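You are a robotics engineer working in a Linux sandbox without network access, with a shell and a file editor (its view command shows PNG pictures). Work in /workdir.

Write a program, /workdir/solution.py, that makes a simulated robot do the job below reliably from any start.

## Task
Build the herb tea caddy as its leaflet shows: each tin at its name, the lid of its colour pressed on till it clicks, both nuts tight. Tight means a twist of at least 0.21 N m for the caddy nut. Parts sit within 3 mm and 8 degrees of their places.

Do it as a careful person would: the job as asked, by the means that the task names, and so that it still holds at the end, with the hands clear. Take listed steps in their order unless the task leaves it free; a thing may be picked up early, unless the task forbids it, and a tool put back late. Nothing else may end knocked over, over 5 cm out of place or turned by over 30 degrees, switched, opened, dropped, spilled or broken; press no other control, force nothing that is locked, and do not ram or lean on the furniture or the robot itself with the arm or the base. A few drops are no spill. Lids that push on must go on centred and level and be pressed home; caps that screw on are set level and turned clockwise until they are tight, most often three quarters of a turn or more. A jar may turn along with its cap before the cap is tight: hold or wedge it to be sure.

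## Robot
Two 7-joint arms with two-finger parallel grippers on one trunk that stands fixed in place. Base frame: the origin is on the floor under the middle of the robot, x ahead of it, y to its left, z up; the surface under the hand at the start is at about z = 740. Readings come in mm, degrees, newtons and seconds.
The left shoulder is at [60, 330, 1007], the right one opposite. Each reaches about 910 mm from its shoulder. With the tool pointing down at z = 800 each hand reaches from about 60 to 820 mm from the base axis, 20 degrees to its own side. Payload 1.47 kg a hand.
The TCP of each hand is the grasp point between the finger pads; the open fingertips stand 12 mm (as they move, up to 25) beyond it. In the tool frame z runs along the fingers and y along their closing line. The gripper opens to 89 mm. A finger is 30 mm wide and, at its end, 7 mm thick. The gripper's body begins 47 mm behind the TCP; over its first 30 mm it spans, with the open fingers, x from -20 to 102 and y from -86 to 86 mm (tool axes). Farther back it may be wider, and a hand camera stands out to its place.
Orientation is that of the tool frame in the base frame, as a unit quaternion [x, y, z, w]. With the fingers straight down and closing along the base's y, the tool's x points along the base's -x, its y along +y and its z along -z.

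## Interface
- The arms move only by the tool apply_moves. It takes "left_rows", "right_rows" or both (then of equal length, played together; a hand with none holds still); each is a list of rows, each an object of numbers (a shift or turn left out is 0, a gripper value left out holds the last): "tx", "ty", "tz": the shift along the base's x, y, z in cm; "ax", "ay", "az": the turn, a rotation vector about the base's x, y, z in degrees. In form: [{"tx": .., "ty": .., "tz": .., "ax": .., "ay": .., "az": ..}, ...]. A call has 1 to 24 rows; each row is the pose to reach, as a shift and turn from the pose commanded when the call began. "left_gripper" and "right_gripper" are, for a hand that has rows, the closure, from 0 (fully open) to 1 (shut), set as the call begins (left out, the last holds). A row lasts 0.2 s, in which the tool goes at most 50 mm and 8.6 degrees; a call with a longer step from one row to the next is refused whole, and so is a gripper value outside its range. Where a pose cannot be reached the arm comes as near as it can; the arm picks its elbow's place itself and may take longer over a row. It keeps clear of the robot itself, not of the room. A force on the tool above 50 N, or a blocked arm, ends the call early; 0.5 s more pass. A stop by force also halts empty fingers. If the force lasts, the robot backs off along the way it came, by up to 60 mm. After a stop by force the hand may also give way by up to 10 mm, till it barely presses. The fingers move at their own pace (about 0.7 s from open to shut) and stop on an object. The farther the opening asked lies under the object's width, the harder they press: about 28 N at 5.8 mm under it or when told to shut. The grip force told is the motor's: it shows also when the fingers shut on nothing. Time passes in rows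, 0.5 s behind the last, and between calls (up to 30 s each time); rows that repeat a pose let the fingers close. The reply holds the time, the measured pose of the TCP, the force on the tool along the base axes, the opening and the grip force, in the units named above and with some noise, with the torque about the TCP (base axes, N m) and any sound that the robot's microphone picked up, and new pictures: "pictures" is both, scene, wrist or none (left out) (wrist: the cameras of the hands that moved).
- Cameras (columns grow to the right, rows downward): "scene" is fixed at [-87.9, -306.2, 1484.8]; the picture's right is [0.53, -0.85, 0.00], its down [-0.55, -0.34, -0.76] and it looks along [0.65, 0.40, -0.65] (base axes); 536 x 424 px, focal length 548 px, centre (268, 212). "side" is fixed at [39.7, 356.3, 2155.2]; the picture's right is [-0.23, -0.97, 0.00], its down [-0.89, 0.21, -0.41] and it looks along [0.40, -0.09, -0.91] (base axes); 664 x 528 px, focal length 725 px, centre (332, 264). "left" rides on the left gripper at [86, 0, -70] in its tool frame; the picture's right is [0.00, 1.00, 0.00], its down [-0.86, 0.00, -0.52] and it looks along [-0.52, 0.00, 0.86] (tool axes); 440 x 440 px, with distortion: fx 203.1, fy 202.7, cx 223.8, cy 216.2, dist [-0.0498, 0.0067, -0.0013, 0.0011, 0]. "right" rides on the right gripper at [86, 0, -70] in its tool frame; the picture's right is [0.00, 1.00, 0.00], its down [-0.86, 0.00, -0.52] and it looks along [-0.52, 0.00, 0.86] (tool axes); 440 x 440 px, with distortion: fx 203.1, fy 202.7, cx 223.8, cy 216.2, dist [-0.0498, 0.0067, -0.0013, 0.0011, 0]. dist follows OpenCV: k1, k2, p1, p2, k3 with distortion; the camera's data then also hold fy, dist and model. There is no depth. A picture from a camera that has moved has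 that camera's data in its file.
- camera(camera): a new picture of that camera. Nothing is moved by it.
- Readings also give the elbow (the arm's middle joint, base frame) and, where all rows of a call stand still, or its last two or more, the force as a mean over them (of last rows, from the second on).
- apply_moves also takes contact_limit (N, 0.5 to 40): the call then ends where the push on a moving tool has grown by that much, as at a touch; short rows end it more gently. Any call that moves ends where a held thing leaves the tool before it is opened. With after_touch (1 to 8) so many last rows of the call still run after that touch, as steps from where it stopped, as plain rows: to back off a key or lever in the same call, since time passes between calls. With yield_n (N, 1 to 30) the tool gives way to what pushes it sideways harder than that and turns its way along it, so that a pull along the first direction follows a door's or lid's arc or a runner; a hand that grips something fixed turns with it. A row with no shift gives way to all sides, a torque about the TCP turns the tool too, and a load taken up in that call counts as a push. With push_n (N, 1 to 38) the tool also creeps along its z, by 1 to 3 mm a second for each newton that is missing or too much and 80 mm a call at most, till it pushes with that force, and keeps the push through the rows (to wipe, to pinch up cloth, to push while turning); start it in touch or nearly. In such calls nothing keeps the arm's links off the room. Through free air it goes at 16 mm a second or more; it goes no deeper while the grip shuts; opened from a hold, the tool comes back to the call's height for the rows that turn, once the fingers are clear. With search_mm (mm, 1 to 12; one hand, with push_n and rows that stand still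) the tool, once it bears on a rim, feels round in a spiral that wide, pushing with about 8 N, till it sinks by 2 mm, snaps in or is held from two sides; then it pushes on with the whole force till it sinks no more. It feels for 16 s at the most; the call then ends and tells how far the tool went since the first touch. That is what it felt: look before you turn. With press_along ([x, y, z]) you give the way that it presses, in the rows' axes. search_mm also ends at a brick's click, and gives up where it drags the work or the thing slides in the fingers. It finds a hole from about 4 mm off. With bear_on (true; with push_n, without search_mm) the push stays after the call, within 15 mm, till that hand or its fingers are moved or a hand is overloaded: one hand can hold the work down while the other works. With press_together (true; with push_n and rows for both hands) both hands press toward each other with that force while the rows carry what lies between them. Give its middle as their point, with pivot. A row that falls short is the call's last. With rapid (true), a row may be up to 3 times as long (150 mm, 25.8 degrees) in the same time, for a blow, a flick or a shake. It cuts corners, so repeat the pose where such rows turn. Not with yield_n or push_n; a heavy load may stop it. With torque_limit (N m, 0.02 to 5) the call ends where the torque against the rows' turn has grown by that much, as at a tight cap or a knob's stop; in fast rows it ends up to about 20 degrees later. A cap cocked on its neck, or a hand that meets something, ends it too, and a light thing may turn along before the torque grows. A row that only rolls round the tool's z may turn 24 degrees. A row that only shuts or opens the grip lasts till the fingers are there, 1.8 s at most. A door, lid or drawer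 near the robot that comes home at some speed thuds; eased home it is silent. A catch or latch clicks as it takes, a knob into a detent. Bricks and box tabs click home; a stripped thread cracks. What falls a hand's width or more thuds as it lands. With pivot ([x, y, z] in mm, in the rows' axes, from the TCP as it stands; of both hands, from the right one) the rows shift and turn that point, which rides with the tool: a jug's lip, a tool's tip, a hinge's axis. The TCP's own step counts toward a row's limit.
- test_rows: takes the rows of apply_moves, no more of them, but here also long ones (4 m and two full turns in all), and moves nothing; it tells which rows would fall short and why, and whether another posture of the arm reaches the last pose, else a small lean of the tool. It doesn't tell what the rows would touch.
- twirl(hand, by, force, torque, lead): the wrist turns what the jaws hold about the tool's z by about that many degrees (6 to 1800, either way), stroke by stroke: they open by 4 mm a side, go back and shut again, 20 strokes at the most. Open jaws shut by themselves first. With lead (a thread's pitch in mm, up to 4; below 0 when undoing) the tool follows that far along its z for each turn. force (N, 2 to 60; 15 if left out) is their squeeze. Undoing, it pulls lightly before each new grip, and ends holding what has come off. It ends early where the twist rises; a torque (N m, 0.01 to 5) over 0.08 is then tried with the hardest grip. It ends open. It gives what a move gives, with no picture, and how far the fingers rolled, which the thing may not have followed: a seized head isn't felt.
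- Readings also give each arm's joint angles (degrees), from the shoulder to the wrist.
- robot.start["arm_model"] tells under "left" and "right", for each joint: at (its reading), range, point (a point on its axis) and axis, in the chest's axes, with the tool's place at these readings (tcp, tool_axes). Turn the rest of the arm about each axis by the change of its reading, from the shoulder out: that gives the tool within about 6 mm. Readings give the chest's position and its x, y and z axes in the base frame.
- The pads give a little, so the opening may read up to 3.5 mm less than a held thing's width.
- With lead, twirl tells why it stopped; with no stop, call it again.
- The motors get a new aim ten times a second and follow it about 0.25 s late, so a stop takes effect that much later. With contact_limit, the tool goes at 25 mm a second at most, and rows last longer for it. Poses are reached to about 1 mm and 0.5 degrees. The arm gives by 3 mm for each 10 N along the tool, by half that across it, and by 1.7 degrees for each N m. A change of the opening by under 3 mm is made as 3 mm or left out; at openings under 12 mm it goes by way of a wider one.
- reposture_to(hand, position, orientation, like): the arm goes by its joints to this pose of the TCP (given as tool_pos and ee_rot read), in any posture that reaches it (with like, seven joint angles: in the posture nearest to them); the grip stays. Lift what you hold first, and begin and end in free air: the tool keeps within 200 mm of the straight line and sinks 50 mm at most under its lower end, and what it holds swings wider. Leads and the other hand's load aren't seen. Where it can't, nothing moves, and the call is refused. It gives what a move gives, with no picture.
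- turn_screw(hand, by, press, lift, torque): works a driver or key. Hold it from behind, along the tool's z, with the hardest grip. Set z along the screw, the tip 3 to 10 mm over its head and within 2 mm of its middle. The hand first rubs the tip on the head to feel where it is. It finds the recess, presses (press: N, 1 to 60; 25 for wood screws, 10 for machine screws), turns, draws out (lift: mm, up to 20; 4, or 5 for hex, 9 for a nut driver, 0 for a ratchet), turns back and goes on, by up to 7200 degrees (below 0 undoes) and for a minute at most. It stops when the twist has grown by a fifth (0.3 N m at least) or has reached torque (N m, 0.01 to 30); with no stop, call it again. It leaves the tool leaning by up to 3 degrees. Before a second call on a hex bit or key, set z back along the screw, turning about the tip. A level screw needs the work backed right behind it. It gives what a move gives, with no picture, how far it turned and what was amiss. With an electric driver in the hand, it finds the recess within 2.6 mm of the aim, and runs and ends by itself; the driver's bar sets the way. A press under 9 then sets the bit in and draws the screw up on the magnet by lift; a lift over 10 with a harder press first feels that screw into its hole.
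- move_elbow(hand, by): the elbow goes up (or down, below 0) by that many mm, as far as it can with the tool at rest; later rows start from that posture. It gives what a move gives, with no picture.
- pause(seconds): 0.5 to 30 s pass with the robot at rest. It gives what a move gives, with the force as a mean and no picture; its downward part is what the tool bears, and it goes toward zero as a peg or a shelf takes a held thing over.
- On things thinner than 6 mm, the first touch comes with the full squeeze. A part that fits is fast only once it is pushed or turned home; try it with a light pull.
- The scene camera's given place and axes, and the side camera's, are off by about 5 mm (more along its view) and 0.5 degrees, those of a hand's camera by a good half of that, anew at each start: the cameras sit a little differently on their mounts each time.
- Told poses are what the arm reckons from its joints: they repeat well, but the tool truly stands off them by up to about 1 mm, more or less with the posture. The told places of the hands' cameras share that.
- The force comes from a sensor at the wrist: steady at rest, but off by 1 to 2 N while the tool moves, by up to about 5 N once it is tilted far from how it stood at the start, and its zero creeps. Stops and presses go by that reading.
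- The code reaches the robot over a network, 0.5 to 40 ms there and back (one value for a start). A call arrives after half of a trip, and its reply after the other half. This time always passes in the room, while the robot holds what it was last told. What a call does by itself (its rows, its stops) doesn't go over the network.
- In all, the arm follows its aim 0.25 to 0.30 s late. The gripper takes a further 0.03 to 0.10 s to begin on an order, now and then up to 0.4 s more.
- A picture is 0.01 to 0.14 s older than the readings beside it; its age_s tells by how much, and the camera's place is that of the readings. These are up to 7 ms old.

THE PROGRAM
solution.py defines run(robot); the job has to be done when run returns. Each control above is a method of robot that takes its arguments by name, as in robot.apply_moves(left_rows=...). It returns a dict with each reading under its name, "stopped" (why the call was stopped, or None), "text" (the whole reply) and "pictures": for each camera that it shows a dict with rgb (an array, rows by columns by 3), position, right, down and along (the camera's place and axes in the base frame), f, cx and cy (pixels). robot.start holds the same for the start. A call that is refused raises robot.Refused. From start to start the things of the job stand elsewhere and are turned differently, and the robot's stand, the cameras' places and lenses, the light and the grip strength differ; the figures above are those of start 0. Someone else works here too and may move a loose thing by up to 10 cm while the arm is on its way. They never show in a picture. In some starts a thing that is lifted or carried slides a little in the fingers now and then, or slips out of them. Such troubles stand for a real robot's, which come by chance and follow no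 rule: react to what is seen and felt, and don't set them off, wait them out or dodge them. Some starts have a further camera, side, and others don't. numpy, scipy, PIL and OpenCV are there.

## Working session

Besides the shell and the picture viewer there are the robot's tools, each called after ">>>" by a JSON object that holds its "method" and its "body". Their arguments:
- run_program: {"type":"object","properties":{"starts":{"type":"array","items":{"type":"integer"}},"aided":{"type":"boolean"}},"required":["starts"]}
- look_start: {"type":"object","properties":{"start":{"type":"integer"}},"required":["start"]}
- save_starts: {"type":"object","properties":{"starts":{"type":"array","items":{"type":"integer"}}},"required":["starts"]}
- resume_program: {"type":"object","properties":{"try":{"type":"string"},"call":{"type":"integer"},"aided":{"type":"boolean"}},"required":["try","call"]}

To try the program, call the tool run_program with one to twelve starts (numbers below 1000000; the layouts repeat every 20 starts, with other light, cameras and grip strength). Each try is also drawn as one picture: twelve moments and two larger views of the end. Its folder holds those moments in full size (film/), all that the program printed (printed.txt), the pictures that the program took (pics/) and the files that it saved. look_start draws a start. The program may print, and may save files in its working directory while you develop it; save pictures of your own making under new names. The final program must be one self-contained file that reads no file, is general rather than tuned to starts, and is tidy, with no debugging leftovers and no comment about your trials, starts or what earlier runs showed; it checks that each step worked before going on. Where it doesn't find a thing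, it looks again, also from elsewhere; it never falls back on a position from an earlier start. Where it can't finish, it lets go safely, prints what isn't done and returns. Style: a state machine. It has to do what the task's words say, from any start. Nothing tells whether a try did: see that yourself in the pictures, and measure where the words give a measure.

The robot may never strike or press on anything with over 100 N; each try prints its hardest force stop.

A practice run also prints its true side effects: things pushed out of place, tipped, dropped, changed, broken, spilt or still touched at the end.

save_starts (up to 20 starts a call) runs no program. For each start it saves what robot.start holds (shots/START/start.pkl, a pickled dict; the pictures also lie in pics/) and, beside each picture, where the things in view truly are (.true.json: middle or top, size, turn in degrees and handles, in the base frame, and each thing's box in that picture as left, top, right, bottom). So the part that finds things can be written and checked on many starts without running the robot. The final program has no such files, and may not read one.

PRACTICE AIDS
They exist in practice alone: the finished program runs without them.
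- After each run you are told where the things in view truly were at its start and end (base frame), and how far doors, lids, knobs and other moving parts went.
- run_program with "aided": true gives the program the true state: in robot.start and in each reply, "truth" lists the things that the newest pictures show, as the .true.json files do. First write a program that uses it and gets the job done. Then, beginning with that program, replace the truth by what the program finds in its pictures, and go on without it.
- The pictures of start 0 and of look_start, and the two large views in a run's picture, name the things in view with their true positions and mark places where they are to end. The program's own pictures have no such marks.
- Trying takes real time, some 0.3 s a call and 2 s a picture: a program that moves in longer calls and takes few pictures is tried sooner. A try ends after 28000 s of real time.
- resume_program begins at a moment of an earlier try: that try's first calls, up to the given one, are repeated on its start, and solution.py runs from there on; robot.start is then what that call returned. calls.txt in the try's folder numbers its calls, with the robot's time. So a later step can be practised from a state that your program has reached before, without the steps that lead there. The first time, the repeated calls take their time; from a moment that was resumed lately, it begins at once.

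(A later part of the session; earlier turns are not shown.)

```bash
cd /workdir && cat src/p3_vision.py
```

```text
# ---------------------------------------------------------------- pictures

# Middle hue, half range of hues, least and greatest saturation.
COLOURS = {"pink": (340, 24, 0.13, 0.85), "green": (110, 38, 0.25, 1.1),
           "yellow": (50, 14, 0.44, 1.1), "orange": (22, 14, 0.50, 1.1),
           "purple": (274, 26, 0.22, 1.1), "blue": (223, 19, 0.30, 1.1),
           "wood": (25, 14, 0.33, 1.1), "pale": (40, 12, 0.20, 0.80),
           "brass": (48, 16, 0.25, 1.1), "tinted": (0, 360, 0.27, 1.1),
           "mat": (160, 55, 0.07, 0.36), "plain": (0, 360, -1.0, 0.30),
           "ground": (0, 360, -1.0, 0.42)}
BODY_ROW = 342


def ramp(value, width):
    return np.clip(0.5 + value / width, 0, 1)


def sample(image, pixels, method=cv2.INTER_LINEAR):
    grid = np.asarray(pixels, np.float32)
    return cv2.remap(image, grid if grid.ndim == 3 else grid[:, None], None, method)


def told_pose(picture):
    axes = np.array([picture["right"], picture["down"], picture["along"]], float).T
    return Pose(picture["position"], Rotation.from_matrix(axes).as_matrix())


class Camera:
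    """A hand camera: its lens, its place on the tool and its colour balance."""

    def __init__(self, picture, tool):
        self.mount = self.told = tool.inverse() @ told_pose(picture)
        self.focal = np.array([picture["f"], picture.get("fy", picture["f"])])
        self.centre = np.array([picture["cx"], picture["cy"]])
        self.dist = np.array(picture.get("dist", [0] * 5), float)
        self.rows, self.columns = picture["rgb"].shape[:2]
        grid = np.stack(np.meshgrid(np.arange(0, self.columns, 4), np.arange(0, self.rows, 4)), -1)
        flat = cv2.undistortPoints((grid.reshape(-1, 1, 2) + 1.5 - self.centre) / self.focal,
                                   np.eye(3), self.dist)[:, 0]
        self.rays = np.column_stack([flat, np.ones(len(flat))])
        self.balance = np.ones(3, np.float32)

    def take_balance(self, pictures):
        """Make the brighter of the greyish surfaces in these pictures neutral."""
        pixels = np.vstack([cv2.blur(p, (5, 5))[:BODY_ROW:3, ::3].reshape(-1, 3) for p in pictures])
        top, low = pixels.max(1).astype(float), pixels.min(1)
        grey = (top - low < 0.25 * top) & (top > 50) & (top < 240)
        if grey.sum() > 200:
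            pixels = pixels[grey & (top >= np.median(top[grey]))].astype(np.float32)
            self.balance = 1 / np.median(pixels / pixels.mean(1, keepdims=True), axis=0)

    def project(self, local):
        depth = local[..., 2]
        x, y = (local[..., i] / np.maximum(depth, 1.0) for i in (0, 1))
        k1, k2, p1, p2, k3 = self.dist
        r = np.minimum(x * x + y * y, 9.0)
        bent = np.stack([x * k + 2 * p1 * x * y + p2 * (r + 2 * x * x),
                         y * k + p1 * (r + 2 * y * y) + 2 * p2 * x * y], -1)
        return np.where(depth[..., None] > 15, np.clip(bent * self.focal + self.centre, -99, 999), -99)


class View:
    """A picture of a hand camera, with the tool's pose and opening."""

    def __init__(self, camera, picture, gap):
        self.camera, self.rgb = camera, picture["rgb"]
        self.tool = told_pose(picture) @ camera.told.inverse()
        self.fingers = gripper_solids(gap)[:8]
        self.image = cv2.GaussianBlur(self.rgb.astype(np.float32), (0, 0), 0.7)
        self.maps = {}

    @property
    def pose(self):
        return self.tool @ self.camera.mount

    def project(self, points):
        return self.camera.project(self.pose.into(points))

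    def colour(self, name):
        """How much each pixel has this colour, from 0 to 1."""
        if "hsv" not in self.maps:
            smooth = cv2.GaussianBlur(self.image, (0, 0), 0.7) * self.camera.balance
            self.maps["hsv"] = cv2.split(cv2.cvtColor(smooth + 3, cv2.COLOR_RGB2HSV))
        if name not in self.maps:
            hue, saturation, value = self.maps["hsv"]
            middle, half, least, most = COLOURS[name]
            self.maps[name] = (ramp(half - np.abs(wrap(hue - middle)), 8) * ramp(value - 24, 12)
                               * ramp(saturation - least, 0.08) * ramp(most - saturation, 0.08))
        return self.maps[name]

    def hidden(self, points, things, margin=2.0):
        eye = self.pose.p
        local, lens = self.tool.into(points), self.camera.mount.p
        return np.any([s.hides(lens, local, 0.8) for s in self.fingers]
                      + [t.hides(eye, points, margin) for t in things], axis=0)

    def shows(self, points, thing, others):
        """Which of these points of the thing can be seen."""
        u = self.project(points)
        seen = (u > 5).all(1) & (u[:, 0] < self.camera.columns - 6) & (u[:, 1] < BODY_ROW)
        if seen.any():
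            inside = points[seen]
            ahead = inside + unit(self.pose.p - inside) * 1.5
            hidden = self.hidden(ahead, others, 0.0) | self.hidden(ahead + (ahead - inside) * 5, others)
            seen[seen] = ~(hidden | thing.hides(self.pose.p, inside, -0.6))
        return seen

    def open_pixels(self, things):
        """1 where the picture shows neither the hand nor any of the things."""
        camera, far = self.camera, self.pose.out(self.camera.rays * 2000)
        if "hand" not in self.maps:
            self.maps["hand"] = self.hidden(far, [])
        for thing in things:
            if thing.pose not in self.maps:
                self.maps[thing.pose] = thing.hides(self.pose.p, far, 1.0)
        clear = ~np.any([self.maps[key] for key in ["hand"] + [t.pose for t in things]], axis=0)
        clear = clear.reshape(-1, math.ceil(camera.columns / 4)).astype(np.float32)
        clear = cv2.resize(clear, (camera.columns, camera.rows))
        clear[BODY_ROW:] = 0
        return clear

    def edges(self, marks, reach):
        """Look across each mark for the edge, up to reach pixels off.

        Gives the pixels found, the directions across the marks and where an edge was there.
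        """
        u = self.project(marks[:, :3])
        along = unit(self.project(marks[:, :3] + marks[:, 3:6] * 0.5) - u)
        across = along[:, ::-1] * [-1, 1]
        steps = np.arange(-reach - 2.5, reach + 2.51, 0.25)
        grid = u[:, None] + steps[:, None] * across[:, None]
        profile = sum(sample(self.image, grid + k * along[:, None], cv2.INTER_CUBIC)
                      for k in (-1.2, 0, 1.2)) / 3
        white = profile.min(2)
        strength = np.where(marks[:, 6:] > 0, white[:, 8:-8] - (white[:, :-16] + white[:, 16:]) / 2,
                            np.linalg.norm(profile[:, 10:-6] - profile[:, 6:-10], axis=2))
        left, middle, right = strength[:, :-2], strength[:, 1:-1], strength[:, 2:]
        offsets = steps[9:-9]
        merit = np.where((middle >= left) & (middle > right), middle, 0)
        best = np.argmax(merit * np.exp(-0.8 * (offsets / reach) ** 2), axis=1)
        a, b, c = (v[np.arange(len(best)), best] for v in (left, middle, right))
        offset = offsets[best] + np.clip(0.125 * (a - c) / (a - 2 * b + c - 1e-6), -0.2, 0.2)
        return u + offset[:, None] * across, across, merit[np.arange(len(best)), best] > 6


# ---------------------------------------------------------------- fitting shapes to pictures

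# How far a pose may be off: three shifts in mm, then three turns in degrees.
LOOSE = (20, 20, 10, 10, 10, 10)
STANDING = (20, 20, 5, 0.1, 0.1, 10)
RESTING = (20, 20, 3, 0.5, 0.5, 10)
SEATED = (10, 10, 0.3, 0.3, 0.3, 3)
SLIDING = (20, 20, 0.02, 0.01, 0.01, 10)
IN_HAND = (4, 0.3, 3, 0.2, 8, 0.2)
COARSE, FINE = (6, 4, 3, 2, 1.5), (3, 2, 1.5, 1.5)
# The merit from which a thing counts as found, and from which no other pose is tried.
FOUND, SURE = 0.18, 0.42


def visible_marks(thing, view, others):
    marks = thing.shape.edges(thing.pose.into(view.pose.p))
    marks = np.hstack([thing.pose.out(marks[:, :3]), marks[:, 3:6] @ thing.pose.R.T, marks[:, 6:]])
    return marks[view.shows(marks[:, :3], thing, others)]


def fit(things, views, others, slack, reaches=FINE, axes=np.eye(3), camera=None):
    """Move the things, within the slack along these axes, till their edges match the views.

    With camera, that camera's place on its tool is adjusted along with them.
    """
    count = 6 * len(things)
    spread = np.array(list(slack) * len(things) + ([3, 3, 3, 0.5, 0.5, 0.5] if camera else []), float)
    moved = np.zeros(len(spread))
    for reach in reaches:
        slopes, misses = [], []
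        for k, thing in enumerate(things):
            rest = list(others) + things[:k] + things[k + 1:]
            for view in views:
                marks = visible_marks(thing, view, rest)
                if len(marks) < 4:
                    continue
                found, across, good = view.edges(marks, reach)
                points, found, across = marks[good, :3], found[good], across[good]
                now = view.project(points)
                pull = np.stack([((view.project(points + d * 0.1) - now) * across).sum(1) * 10
                                 for d in np.eye(3)], 1)
                slope = np.zeros((len(points), len(spread)))
                turn = np.radians(np.cross(points - thing.pose.p, pull))
                slope[:, 6 * k:6 * k + 6] = np.hstack([pull @ axes, turn @ axes])
                if view.camera is camera:
                    eye = view.pose
                    turn = np.radians(np.cross(points - eye.p, pull))
                    slope[:, count:] = -np.hstack([pull @ eye.R, turn @ eye.R])
                slopes.append(slope)
                misses.append(((found - now) * across).sum(1))
        if not slopes:
            return
        slope, miss, step = np.vstack(slopes), np.concatenate(misses), 0 * moved
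        for scale in (reach, reach / 2, reach / 4, reach / 4):
            weighted = slope.T / (1 + ((miss - slope @ step) / scale) ** 2) / max(1, reach / 2) ** 2
            step = np.linalg.solve(weighted @ slope + np.diag(spread ** -2),
                                   weighted @ miss - moved / spread ** 2)
        moved += step
        for thing, part in zip(things, step.reshape(-1, 6)):
            thing.pose = thing.pose.turned(rot(axes @ part[3:])).shifted(axes @ part[:3])
        if camera:
            camera.mount = camera.mount @ Pose(step[-6:-3], rot(step[-3:]))


def evidence(thing, views, others):
    """The share of its edges and of its colours that show where the thing is thought to be."""
    hits = marks_seen = 0
    spots = {}
    for view in views:
        marks = visible_marks(thing, view, others)
        if len(marks) < 4:
            continue
        found, _, good = view.edges(marks, 2.5)
        hits += (good & (np.linalg.norm(found - view.project(marks[:, :3]), axis=1) < 1.0)).sum()
        marks_seen += len(marks)
        for colour, points in thing.shape.spots:
            points = thing.pose.out(points)
            points = points[view.shows(points, thing, others)]
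            if len(points):
                spots.setdefault(colour, []).append(sample(view.colour(colour), view.project(points)))
    chief = thing.shape.spots[0][0]
    shares = [np.vstack(values).mean() if colour == chief else 0.3 + 0.7 * np.vstack(values).mean()
              for colour, values in spots.items()]
    return hits / (marks_seen + 8), math.prod(shares) ** (1 / len(shares)) if shares else 0.0


def merit(thing, views, others):
    edges, colours = evidence(thing, views, others)
    return edges * colours


def poses_near(thing):
    """Other poses from which a fit may come out better."""
    pose = thing.pose
    ways = [spin(heading(pose.y) + a)[:, 0] for a in range(0, 360, 90)]
    poses = [pose.shifted(way * 7) for way in ways]
    if thing.shape.round and thing.tilt < 45:
        foot = pose.out(-UP * thing.shape.height)
        poses += [pose.turned(swing(pose.z, UP), about) for about in (foot, pose.p)]
        poses += [pose.turned(rot(way * 10), foot) for way in ways]
    return poses


class Search:
    """Views laid over each other on level planes, to find a thing by its outline and colours."""

    def __init__(self, thing, views, others, low, high):
        self.thing, self.shape, self.views, self.others = thing, thing.shape, views, others
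        self.cell = max(3.0, self.shape.radius / 40)
        self.open = [view.open_pixels(others) for view in views]
        self.ground = np.stack(np.meshgrid(*(np.arange(a, b, self.cell) for a, b in zip(low, high))), -1)
        self.planes = {}
        self.table = self.table_top()

    def table_top(self):
        """1 well within the outline of the largest stretches of bare table or mat."""
        bare = cv2.morphologyEx(np.uint8(self.plane("ground", TABLE) > 0.5), cv2.MORPH_OPEN, np.ones((5, 5)))
        outlines = cv2.findContours(bare, cv2.RETR_EXTERNAL, cv2.CHAIN_APPROX_SIMPLE)[0]
        large = [line for line in outlines if cv2.contourArea(line) > 0.3 * max(map(cv2.contourArea, outlines))]
        top = np.zeros_like(bare)
        if large:
            cv2.fillConvexPoly(top, cv2.convexHull(np.vstack(large)), 1)
        return cv2.erode(top, np.ones([1 + 2 * round(18 / self.cell)] * 2))

    def plane(self, colour, z):
        """How much of the colour the views show at this height, as a mean over those that see it."""
        if (colour, z) not in self.planes:
            points = np.dstack([self.ground, np.full(self.ground.shape[:2], z)]).astype(np.float32)
            total = looks = 0
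            for view, clear in zip(self.views, self.open):
                u = view.project(points)
                total = total + sample(view.colour(colour) * clear, u)
                looks = looks + sample(0.7 * clear + 0.3 * view.open_pixels([]), u)
            self.planes[colour, z] = total / (looks + 0.3)
        return self.planes[colour, z]

    def match(self, lie):
        """For each place on the ground, how well the shape fits there when it lies so."""
        cells = math.ceil((self.shape.radius + 12) / self.cell)
        steps = np.arange(-cells, cells + 1) * self.cell
        patch = np.stack(np.meshgrid(steps, steps, [0.0]), -1)[:, :, 0]
        cues, scores = {}, []
        for colour, solid in self.shape.paint:
            cues.setdefault((colour, round(lie.out(solid.pose.p)[2])), []).append(solid)
        for (colour, z), solids in cues.items():
            gap = np.min([s.distance(lie.into(patch + UP * z)) for s in solids], axis=0)
            inside, halo = gap < 0.3, (gap > self.cell) & (gap < self.cell + 8)
            if inside.sum() > 20:
                kernel = (inside / inside.sum() - halo / halo.sum()).astype(np.float32)
                scores.append(cv2.filter2D(self.plane(colour, z), -1, kernel, borderType=cv2.BORDER_CONSTANT))
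        return scores[0] * np.mean([0.3 + 0.7 * score.clip(0) for score in scores[1:]] or [1.0], axis=0)

    def guesses(self, rest, floor):
        """The likeliest poses of the shape in one of its ways to lie."""
        turn, period, _ = rest
        lift = floor - (self.shape.skin @ rot(turn).T)[:, 2].min()
        step = min(20.0, 200 * self.cell / self.shape.radius)
        lie = Pose(UP * lift + rot(turn)[:, 2] * LEVEL * self.shape.height / 2, rot(turn))
        lies = [Pose(R=spin(yaw)) @ lie for yaw in np.linspace(0, period, max(1, round(period / step)), endpoint=False)]
        scores = np.array([self.match(lie) for lie in lies]) * self.table
        least = max(0.04, 0.45 * scores.max())
        for _ in range(3):
            k, row, column = np.unravel_index(np.argmax(scores), scores.shape)
            if scores[k, row, column] < least:
                return
            place = self.ground[row, column]
            yield lies[k].shifted([*place, 0])
            scores[:, np.linalg.norm(self.ground - place, axis=2) < 0.6 * self.shape.radius] = 0

    def possible(self, thing):
        """Whether it would lie on the table there, and not within a part."""
        if not sample(self.table, [(thing.middle[:2] - self.ground[0, 0]) / self.cell], cv2.INTER_NEAREST):
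            return False
        core = (thing.surface()[0] + thing.middle) / 2
        return all((other.distance(core) < 0).mean() < 0.2 for other in self.others if other.shape.width)

    def tried(self, starts, slack):
        """The merit and the pose of the best fit from these starts."""
        first = self.thing.at(starts[0])
        views = [view for view in self.views if len(visible_marks(first, view, self.others)) > 12]
        best = (0.0, None)
        for start in starts:
            trial = self.thing.at(start)
            fit([trial], views, self.others, slack, COARSE)
            score = merit(trial, views, self.others)
            if score > best[0] and self.possible(trial):
                best = (score, trial.pose)
        return best

    def best(self, floor):
        """The merit and the pose of the best fit on a floor of about that height."""
        best = (0.0, None)
        for rest in self.shape.rests:
            turn, _, lean = rest
            slack = LOOSE if lean else RESTING if self.shape.width else STANDING
            found = (0.0, None)
            for pose in self.guesses(rest, floor):
                starts = [pose] + [pose.turned(rot(spin(a)[:, 0] * lean)) for a in range(0, 360, 90) if lean]
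                if turn == ON_END:
                    starts = [pose.turned(spin(a), self.thing.at(pose).middle) for a in range(0, 360, 45)]
                    starts += [start.shifted(start.z * self.shape.height / 4) for start in starts]
                found = max(found, self.tried(starts, slack), key=first_item)
            while found[1]:
                best = max(best, found, key=first_item)
                again = self.tried(poses_near(self.thing.at(found[1])), slack)
                found = again if again[0] > found[0] + 0.02 else (0.0, None)
            if best[0] > SURE and self.thing.at(best[1]).tilt < 30:
                break
        return best
```

```bash
cd /workdir && cat src/p4_motion.py
```

```text
# ---------------------------------------------------------------- arms

class Trouble(Exception):
    """A step did not go as planned."""


class Link:
    """The robot and its newest readings."""

    def __init__(self, robot):
        self.robot, self.reply = robot, robot.start

    def ask(self, control, **arguments):
        try:
            return getattr(self.robot, control)(**arguments)
        except self.robot.Refused as refusal:
            raise Trouble(f"{control} was refused: {refusal}") from None

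    def act(self, control, **arguments):
        self.reply = self.ask(control, **arguments)
        return self.reply


class Arm:
    """An arm with its hand and camera. held is the part in its fingers, hold that part's pose there."""

    WRIST, WRIST_OFFSET, STRETCH = 247.0, 76.0, 644.0
    ROWS = 22

    def __init__(self, link, name):
        self.link, self.name, self.side = link, name, 1 if name == "left" else -1
        self.shoulder = link.reply["chest position"] + np.array([60.0, 330.0 * self.side, 0.0])
        pictures = link.reply["pictures"]
        if name not in pictures:
            pictures = link.ask("camera", camera=name)["pictures"]
        self.camera = Camera(pictures[name], self.pose)
        self.held = self.hold = None

    def reading(self, key):
        return np.array(self.link.reply[f"{self.name}_{key}"], float)

    @property
    def pose(self):
        return Pose(self.reading("tool_pos"), Rotation.from_quat(self.reading("ee_rot")).as_matrix())

    @property
    def gap(self):
        return float(self.reading("finger_gap"))

    def look(self):
        view = View(self.camera, self.link.ask("camera", camera=self.name)["pictures"][self.name], self.gap)
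        if self.held:
            self.held.pose = view.tool @ self.hold
        return view

    def radial(self, point):
        return unit((point - self.shoulder) * LEVEL)

    def leaning(self, point, lean):
        """The direction that leans so far from straight down, away from the shoulder."""
        return self.radial(point) * math.sin(math.radians(lean)) - UP * math.cos(math.radians(lean))

    def posed(self, point, way, twist):
        """The tool at this point with its fingers that way. The wrist's stop lies at twist 0 and 360."""
        return Pose(point, swing(-UP, way) @ downward(heading(point - self.shoulder) + twist))

    def twist(self, pose):
        return (heading(swing(pose.z, -UP) @ -pose.x) - heading(pose.p - self.shoulder)) % 360

    def slack(self, pose):
        """How much farther the arm could stretch at this pose."""
        wrist = pose.p - self.WRIST * pose.z - self.shoulder
        return self.STRETCH - norm(wrist - self.WRIST_OFFSET * unit(wrist - pose.z * (wrist @ pose.z)))

    def reaches(self, pose):
        return (self.slack(pose) > 0 and abs(self.twist(pose) - 180) < 150
                and norm((pose.p - self.shoulder) * LEVEL) > 230)

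    def drawn_in(self, pose):
        """The pose, brought toward the shoulder as far as it takes to reach it."""
        return pose.shifted(self.radial(pose.p) * min(0.0, 1.2 * self.slack(pose)))

    def path(self, start, goal):
        """The poses of a straight move that does not take the wrist across its stop."""
        first, last = self.twist(start), self.twist(goal)
        if abs(first - 180) > 150:
            wrist = 180 + self.side * self.reading("joint angles")[6]
            first = wrist + wrap(first - wrist)
        turn = rotvec(swing(start.z, goal.z))

        def between(share):
            return self.posed(start.p + (goal.p - start.p) * share, rot(turn * share) @ start.z,
                              first + (last - first) * share)

        shares = np.linspace(0, 1, 17)
        rows = np.cumsum([0] + [1e-6 + max(norm(b.p - a.p) / 40, norm(rotvec(b.R @ a.R.T)) / 7)
                                for a, b in itertools.pairwise(map(between, shares))])
        steps = np.linspace(0, rows[-1], 1 + math.ceil(rows[-1]))
        return [between(share) for share in np.interp(steps[1:], rows, shares)]

    def rows(self, poses):
        start = self.pose
        steps = [[*(pose.p - start.p) / 10, *rotvec(pose.R @ start.R.T)] for pose in poses]
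        return [dict(zip(("tx", "ty", "tz", "ax", "ay", "az"), map(float, step))) for step in steps]

    def play(self, poses, gap=None, **options):
        """Move through the poses. Tells whether a limit given in the options ended the move."""
        if gap is not None:
            options[f"{self.name}_gripper"] = float(np.clip(1 - gap / FULL_GAP, 0, 1))
        for first in range(0, len(poses), self.ROWS):
            rows = {f"{self.name}_rows": self.rows(poses[first:first + self.ROWS])}
            stopped = self.link.act("apply_moves", **rows, **options)["stopped"]
            if self.held:
                self.held.pose = self.pose @ self.hold
                if gap is None and self.gap < self.held.shape.width - 5:
                    raise Trouble(f"the {self.held.name} left the fingers")
            if stopped and "asked" in stopped:
                return True
            if stopped:
                raise Trouble(stopped)
        return False

    def move(self, goal, gap=None, within=2.0):
        """Go straight to the goal."""
        for _ in range(3):
            self.play(self.path(self.pose, goal) + [goal], gap)
            if self.pose.apart(goal) < within:
                return
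        if self.pose.apart(goal) > 6:
            raise Trouble(f"the {self.name} arm fell short")

    def feel(self, goal, limit, step=2.5):
        """Go slowly toward the goal. Tells whether a touch ended the move."""
        start = self.pose
        count, turn = math.ceil(start.apart(goal) / step + 0.01), rotvec(goal.R @ start.R.T)
        poses = [start.turned(rot(turn * s)).shifted((goal.p - start.p) * s) for s in np.arange(1, count + 1) / count]
        return self.play(poses, contact_limit=limit)

    def wiggle(self, about, reach, turn, push):
        """Feel round about this pose while bearing down lightly."""
        centre = about.shifted(UP * (self.pose.p[2] - about.p[2]))
        across = np.array([unit(about.x * LEVEL), unit(about.y * LEVEL)])
        poses = []
        for k in range(1, self.ROWS + 1):
            size = min(1.0, k / 11) * (k < self.ROWS)
            shift = reach * size * np.sin([0.5 * k, 1.2 * k]) @ across
            poses.append(centre.turned(spin(turn * size * math.sin(0.8 * k))).shifted(shift))
        self.play(poses, push_n=push, press_along=[0.0, 0.0, -1.0])

    def grip(self, gap):
        """Set the opening and wait till the fingers stand still."""
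        self.play([self.pose] * 2, gap)
        for _ in range(2):
            if abs(self.gap - gap) < 3.5 or self.reading("finger_force") > 12:
                return
            self.play([self.pose] * 3, gap)
```

```bash
cd /workdir && cat src/p5_plan.py
```

```text
# ---------------------------------------------------------------- the parts and the scene

AREA = ((330, -560), (1000, 860))
BACK_AREA = ((680, -330), (1100, 680))
MARGIN = 15.0
APPROACH = 70.0
STROKE = 27.0


@dataclass(frozen=True)
class Handling:
    """How a kind of part is taken and put in. Lengths are in mm, angles in degrees, forces in N."""

    depth: float                    # of the fingertips below its top
    release: float                  # the opening beyond its width when it is let go
    hover: float                    # above its place, for the last look
    touch: float                    # the push that counts as a touch
    wiggle: tuple                   # shift, turn and push with which it feels its way in
    spins: tuple = (0, 180)         # the turns in which it fits its place
    leans: tuple = (0, -8, 8)       # of the fingers about their closing line
    rolls: tuple = (0,)             # of the fingers about its length
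    offsets: tuple = (0,)           # of the fingers along its length


ANY_SPIN = tuple(range(0, 360, 15))
ROLLS = (0, -7, 7, -14, 14, -21, 21)
LONG_DIVIDER = Handling(18, 12, 60, 4, (1.4, 0.6, 3), rolls=ROLLS, offsets=(0, -57, 57))
CROSS_DIVIDER = Handling(18, 12, 60, 4, (1.4, 0.6, 3), rolls=ROLLS, offsets=(-26, 26))
TIN = Handling(19, 5.5, 70, 3, (2.0, 0.0, 2), spins=ANY_SPIN)
LID = Handling(11, 5, 34, 2.5, (1.5, 0.0, 1.5), spins=ANY_SPIN)
HANDLE = Handling(18, 16, 38, 3, (1.4, 0.5, 3), rolls=ROLLS, offsets=(0, -15, 15))
NUT = Handling(10.4, 7, 26, 3, (1.2, 0.0, 2), leans=(0,))
LID_SET, LID_HOME = 7.3, 6.2
NUT_HOME, NUT_TRAVEL = FOOT_TOP + 14, 6.0


class Part(Thing):
    """place is where it belongs and seat where it has been put, both in the box's frame."""

    def __init__(self, name, shape, handling, place, tin=None):
        super().__init__(name, shape)
        self.handling, self.place, self.tin = handling, place, tin
        self.seat = None
        self.done = False
        self.troubles = 0
        self.shunned = []


def leaflet_parts():
    """The parts in the order of the leaflet."""
    parts = [Part("long divider", divider_shape(89.5, (-30, 30)), LONG_DIVIDER, Pose())]
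    parts += [Part(f"{which} cross divider", divider_shape(59.5, ()), CROSS_DIVIDER, Pose((x, 0, 0), spin(90)))
              for which, x in (("first", 30), ("second", -30))]
    tins = {colour: Part(f"{colour} tin", tin_shape(colour), TIN, Pose((*cell, 60 - BOX_DEPTH)))
            for colour, cell in CELLS.items()}
    parts += tins.values()
    parts += [Part(f"{colour} lid", lid_shape(colour), LID, tin.place.shifted(UP * LID_SET), tin)
              for colour, tin in tins.items()]
    parts.append(Part("handle", handle_shape(), HANDLE, Pose((0, 0, FOOT_TOP + 76))))
    parts += [Part(f"{which} nut", nut_shape(), NUT, Pose((x, 0, NUT_HOME + NUT_TRAVEL)))
              for which, x in (("first", STUD_X), ("second", -STUD_X))]
    return parts


class Scene:
    """What is known of the things on the table."""

    def __init__(self):
        self.box = Thing("box", box_shape())
        self.leaflet = Thing("leaflet", leaflet_shape())
        self.mats = [Thing("mat", mat_shape(160, 139)), Thing("mat", mat_shape(158, 128))]
        self.table = Thing("table", Shape([block(2000, 2000, (-400, 0))]), Pose(UP * TABLE))
        self.stands = []
        self.parts = leaflet_parts()

    def of_kind(self, *kinds):
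        return [part for part in self.parts if any(part.handling is kind for kind in kinds)]

    def others(self, thing=None):
        """The things that may hide this one."""
        return [t for t in (self.box, self.leaflet, *self.parts) if t.pose and t is not thing]

    def obstacles(self, thing=None):
        return self.others(thing) + [t for t in (self.table, *self.mats, *self.stands) if t.pose]

    def find(self, thing, views, area=AREA):
        """Search the views for the thing. Tells whether it is there."""
        floor = TABLE + (6 if thing.shape.width else 0)
        others = self.others(thing) + [mat for mat in self.mats if thing in self.mats and mat.pose]
        score, pose = Search(thing, views, others, *area).best(floor)
        if score > FOUND:
            thing.pose, thing.views = pose, list(views)
        return score > FOUND

    def refit(self, thing, views, slack, starts=(), axes=np.eye(3)):
        """Fit the thing anew, from other starts if need be. Tells whether the last view shows it."""
        others, best = self.others(thing), (0.0, None)
        for start in (thing.pose, *starts):
            trial = thing.at(start)
            fit([trial], views, others, slack, COARSE, axes)
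            best = max(best, (merit(trial, views[-1:], others), trial.pose), key=first_item)
            if best[0] > SURE:
                break
        if best[0] > FOUND:
            thing.pose = best[1]
        return best[0] > FOUND

    def track_box(self, views):
        """Follow the box, with all that sits in it. Tells whether it is about where it was."""
        pose = self.box.pose
        starts = [pose.shifted(spin(a)[:, 0] * 6) for a in range(0, 360, 90)]
        starts += [pose.turned(spin(3 * s)) for s in SIGNS]
        seen = self.refit(self.box, views, SLIDING, starts)
        self.carry_along()
        return seen

    def carry_along(self):
        for part in self.parts:
            if part.seat:
                part.pose = self.box.pose @ part.seat

    def target(self, part):
        """Where the part has to go. A lid goes onto its tin as that stands."""
        if part.tin:
            return self.box.pose @ Pose(part.tin.seat.p * LEVEL + UP * part.place.p[2])
        return self.box.pose @ part.place

    def rooms(self, movers, obstacles, most):
        return np.array([min(mover.clearance(thing, most) for mover in movers) for thing in obstacles])

    def crowding(self, movers, part):
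        """A cost that grows as the movers come near things other than the part."""
        rooms = self.rooms(movers, self.obstacles(part), 8.0)
        if rooms.min() < -1:
            return math.inf
        return float(((8 - rooms) ** 2).sum() / 4 + 40 * np.maximum(0, 1.5 - rooms).sum())

    def route(self, arm, goal, gap):
        """The poses of the lowest way to the goal that keeps the hand and its load clear."""
        start, obstacles = arm.pose, self.obstacles(arm.held)

        def movers(tool):
            return [hand(tool, gap)] + ([arm.held.at(tool @ arm.hold)] if arm.held else [])

        def room(tool):
            return self.rooms(movers(tool), obstacles, MARGIN).min()

        def raised(tool, level):
            return arm.drawn_in(tool.shifted(UP * max(0, level - min(m.bottom for m in movers(tool)))))

        ends = [(tool, room(tool)) for tool in (start, goal)]
        for height in (84, 115, 155, 210, 290):
            stops = [start, raised(start, TABLE + height), raised(goal, TABLE + height), goal]
            poses = [pose for a, b in itertools.pairwise(stops) if a.apart(b) > 1 for pose in arm.path(a, b) + [b]]
            halves = [Pose((a.p + b.p) / 2, b.R) for a, b in itertools.pairwise(poses) if norm(a.p - b.p) > 20]
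            if all(room(tool) > min(MARGIN, *(at + 0.15 * tool.apart(end) for end, at in ends)) - 1.5
                   for tool in poses + halves):
                return poses
        raise Trouble("there is no clear way")


# ---------------------------------------------------------------- planning grips and moves

@dataclass
class Plan:
    """How to move a part. With a spot it is only brought there, to be taken anew."""

    arm: Arm
    grip: Pose      # the tool in the part's frame
    gap: float      # the opening on the way to the part
    cost: float
    spot: Pose = None


def centred(part, hold):
    """The part's pose in the tool's frame once the fingers have shut on it."""
    z = unit(hold.z * [1, 0, 1])
    y = np.array([0, 1 if part.shape.round or hold.y[1] > 0 else -1, 0])
    return Pose(hold.p * [1, 0, 1], np.array([cross(y, z), y, z]).T)


def grip_at(part, depth, beyond, lean, offset=0.0, roll=0.0):
    """The tool in the part's frame, with the fingertips so far beyond a point at that depth."""
    axes = rot((roll, 0, 0)) @ rot((0, lean, 0)) @ downward(0)
    return Pose(np.array([offset, 0, -depth]) + axes[:, 2] * (beyond - tip_length(part.shape.width)), axes)


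def top_grip(part, lean, offset=0.0, roll=0.0):
    beyond = 6 - 15 * abs(math.tan(math.radians(lean)))
    return grip_at(part, part.handling.depth - 6, beyond, lean, offset, roll)


def all_round(part, grip):
    return [Pose(R=spin(yaw)) @ grip for yaw in (ANY_SPIN if part.shape.round else (0, 180))]


def turned_on_spot(part, pose, turn):
    return pose.turned(spin(turn), part.at(pose).middle)


def strain(arm, tool):
    """A cost that grows toward the ends of the arm's reach and of the wrist's twist."""
    if not (arm.reaches(tool) and arm.reaches(tool.shifted(UP * APPROACH))):
        return math.inf
    return (abs(arm.twist(tool) - 180) / 75) ** 3 + max(0, 12 - arm.slack(tool)) / 2


class Planner:
    def __init__(self, scene, worker, helper):
        self.scene, self.worker, self.helper = scene, worker, helper

    def plan(self, part):
        plan = self.direct(part) or (self.relay(part) if part.shape.round else None)
        if not plan:
            raise Trouble(f"there is no way to take the {part.name}")
        return plan

    def best_grip(self, part, choices):
        """The cheapest of these (cost, arm, grip) that finds room at the part."""
        rated = []
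        for cost, arm, grip in choices:
            tool = part.pose @ grip
            cost += strain(arm, tool) + 25 * sum(tool.apart(tried) < 25 for tried in part.shunned)
            rated += [(cost + extra, arm, grip, part.shape.width + more) for more, extra in ((20, 0), (12, 6), (7, 16))]
        best, least = None, math.inf
        for cost, arm, grip, gap in sorted(rated, key=first_item):
            if cost >= least:
                break
            tool = part.pose @ grip
            hands = [hand(tool, part.shape.width)] + [hand(tool.shifted(-tool.z * back), gap) for back in (0, 30)]
            cost += self.scene.crowding(hands, part)
            if cost < least:
                best, least = Plan(arm, grip, gap, cost), cost
        return best

    def setting(self, arm, part, hold, target, spins):
        """The cheapest way to set the held part on the target: its cost and the turn of the part."""
        best = (math.inf, None)
        for turn in spins:
            tool = turned_on_spot(part, target, turn) @ hold.inverse()
            swings = [tool.turned(spin(s * STROKE)) for s in SIGNS] if part.handling is NUT else []
            cost = max(strain(arm, pose) for pose in [tool, *swings])
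            cost += norm(tool.z * LEVEL) * angle(tool.z * LEVEL, arm.radial(tool.p)) / 10
            if cost < best[0]:
                cost += self.scene.crowding([hand(tool, part.shape.width + part.handling.release)], part)
                best = min(best, (cost, turn), key=first_item)
        return best

    def direct(self, part):
        """A grip with which the working arm can put the part into the box."""
        way, choices = part.handling, []
        if part.tilt > 30:
            return None
        for lean, offset in itertools.product(way.leans, way.offsets):
            hold = top_grip(part, lean, offset).inverse()
            cost = self.setting(self.worker, part, hold, self.scene.target(part), way.spins)[0]
            cost += abs(lean) + abs(offset) / 4
            choices += [(cost + 1.5 * abs(roll), self.worker, grip) for roll in way.rolls
                        for grip in all_round(part, top_grip(part, lean, offset, roll))]
        return self.best_grip(part, choices)

    def relay_choices(self, part, leans):
        """For each arm and each way to hold the part, the grips all round it with their costs."""
        if part.handling is TIN:
            grips = [(lean ** 2 / 100 + extra, grip_at(part, depth, 8, lean * s)) for lean in leans for s in SIGNS
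                     for depth, extra in ((28, 0), (15, 8))]
        else:
            grips = [(lean ** 2 / 30, top_grip(part, lean * s)) for lean in leans if lean < 20 for s in SIGNS]
        return [[(cost + angle((part.pose @ turned).z, -UP) ** 2 / 100, arm, turned)
                 for turned in all_round(part, grip)]
                for cost, grip in grips for arm in (self.worker, self.helper)]

    def relay(self, part):
        """Stand the part where the working arm can take it, or else lay it where that can be done."""
        for leans, rest in ((range(0, 57, 8), UPRIGHT), (range(64, 129, 8), ON_END)):
            plans = [self.best_grip(part, choices) for choices in self.relay_choices(part, leans)]
            best, least = None, math.inf
            for plan in sorted(filter(None, plans), key=lambda plan: plan.cost)[:10]:
                if plan.cost + 5 < least:
                    cost, plan.spot = self.spot(plan.arm, part, centred(part, plan.grip.inverse()), rest)
                    if plan.cost + cost < least:
                        best, least = plan, plan.cost + cost
            if best:
                return best
        return None

    def free_ground(self, part, radius):
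        """Level and free places between the mats' outer edges, and the room round each."""
        scene = self.scene
        bounds = np.vstack([t.surface()[1] for t in (scene.box, *scene.mats) if t.pose])
        low, high = bounds.min(0)[:2] + radius + 10, bounds.max(0)[:2] - radius
        places = np.array([(x, y, TABLE) for x in np.arange(low[0], high[0], 12)
                           for y in np.arange(low[1], high[1], 12)])
        level = np.ones(len(places), bool)
        for mat in (mat for mat in scene.mats if mat.pose):
            outside = (np.abs(mat.pose.into(places)[:, :2]) - mat.shape.solids[0].half[:2]).max(1)
            level &= np.abs(outside) > radius + 10
            places[outside < 0, 2] += mat.shape.height
        places = places[level]
        rooms = [t.distance(places + UP * z) for t in scene.others(part) + scene.stands for z in (8, 40)]
        return places, np.min(rooms, axis=0) - radius

    def spot(self, arm, part, hold, rest):
        """The cost and the pose of the best spot for this arm to set the part down on."""
        places, rooms = self.free_ground(part, 25 if rest == UPRIGHT else 38)
        taker = self.worker if rest == UPRIGHT else arm
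        far, near = (np.linalg.norm((places - a.shoulder) * LEVEL, axis=1) for a in (taker, arm))
        costs = (np.maximum(0, far - (650 if rest == UPRIGHT else 560)) + np.maximum(0, near - 650) / 4
                 + 1.5 * np.maximum(0, (45 if rest == UPRIGHT else 70) - rooms))
        costs[(rooms < 8) | (far > 700)] = math.inf
        best = (math.inf, None)
        for _ in range(12):
            k = np.argmin(costs + 0.02 * np.linalg.norm(places - part.pose.p, axis=1))
            if costs[k] + 3 >= best[0]:
                break
            lie = part.at(Pose(R=spin(heading(arm.shoulder - places[k])) @ rot(rest)))
            if (lie.pose @ hold.inverse()).z[2] > 0:
                lie.pose = lie.pose @ Pose(R=spin(180))
            pose = lie.pose.shifted(places[k] - lie.middle * LEVEL - UP * lie.bottom)
            cost, turn = self.setting(arm, part, hold, pose, ANY_SPIN if rest == UPRIGHT else range(-75, 76, 15))
            if costs[k] + cost < best[0]:
                best = (costs[k] + cost, turned_on_spot(part, pose, turn))
            costs[np.linalg.norm(places - places[k], axis=1) < 30] = math.inf
        return best

    def box_in_reach(self, box):
        points = box.out([(s * STUD_X, 0, 45) for s in SIGNS] + [(*cell, 45) for cell in CELLS.values()])
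        return all(self.worker.slack(Pose(p + UP * APPROACH, downward(0))) > 3 for p in points)

    def box_shift(self):
        """The least move of the box that brings all its places within the working arm's reach."""
        scene = self.scene
        box, inward = scene.box.pose, -self.worker.radial(scene.box.pose.p)
        loose = [t for t in scene.obstacles(scene.box) if t is not scene.table and not getattr(t, "seat", None)]
        least = min(4.0, scene.rooms([scene.box], loose, 4.0).min()) - 0.5
        moves = itertools.product(range(10, 150, 5), range(-60, 61, 20), (0, -8, 8, -16, 16))
        for far, side, turn in sorted(moves, key=lambda m: m[0] + abs(m[1]) / 20 + abs(m[2])):
            shift = spin(side) @ inward
            way = [box.turned(spin(turn * s)).shifted(shift * far * s) for s in (0.25, 0.5, 0.75, 1)]
            if (self.box_in_reach(way[-1].shifted(-inward * 5))
                    and scene.rooms([scene.box.at(pose) for pose in way], loose, 4.0).min() > least):
                return way[-1]
        raise Trouble("the box is out of reach and has no room to be moved")
```

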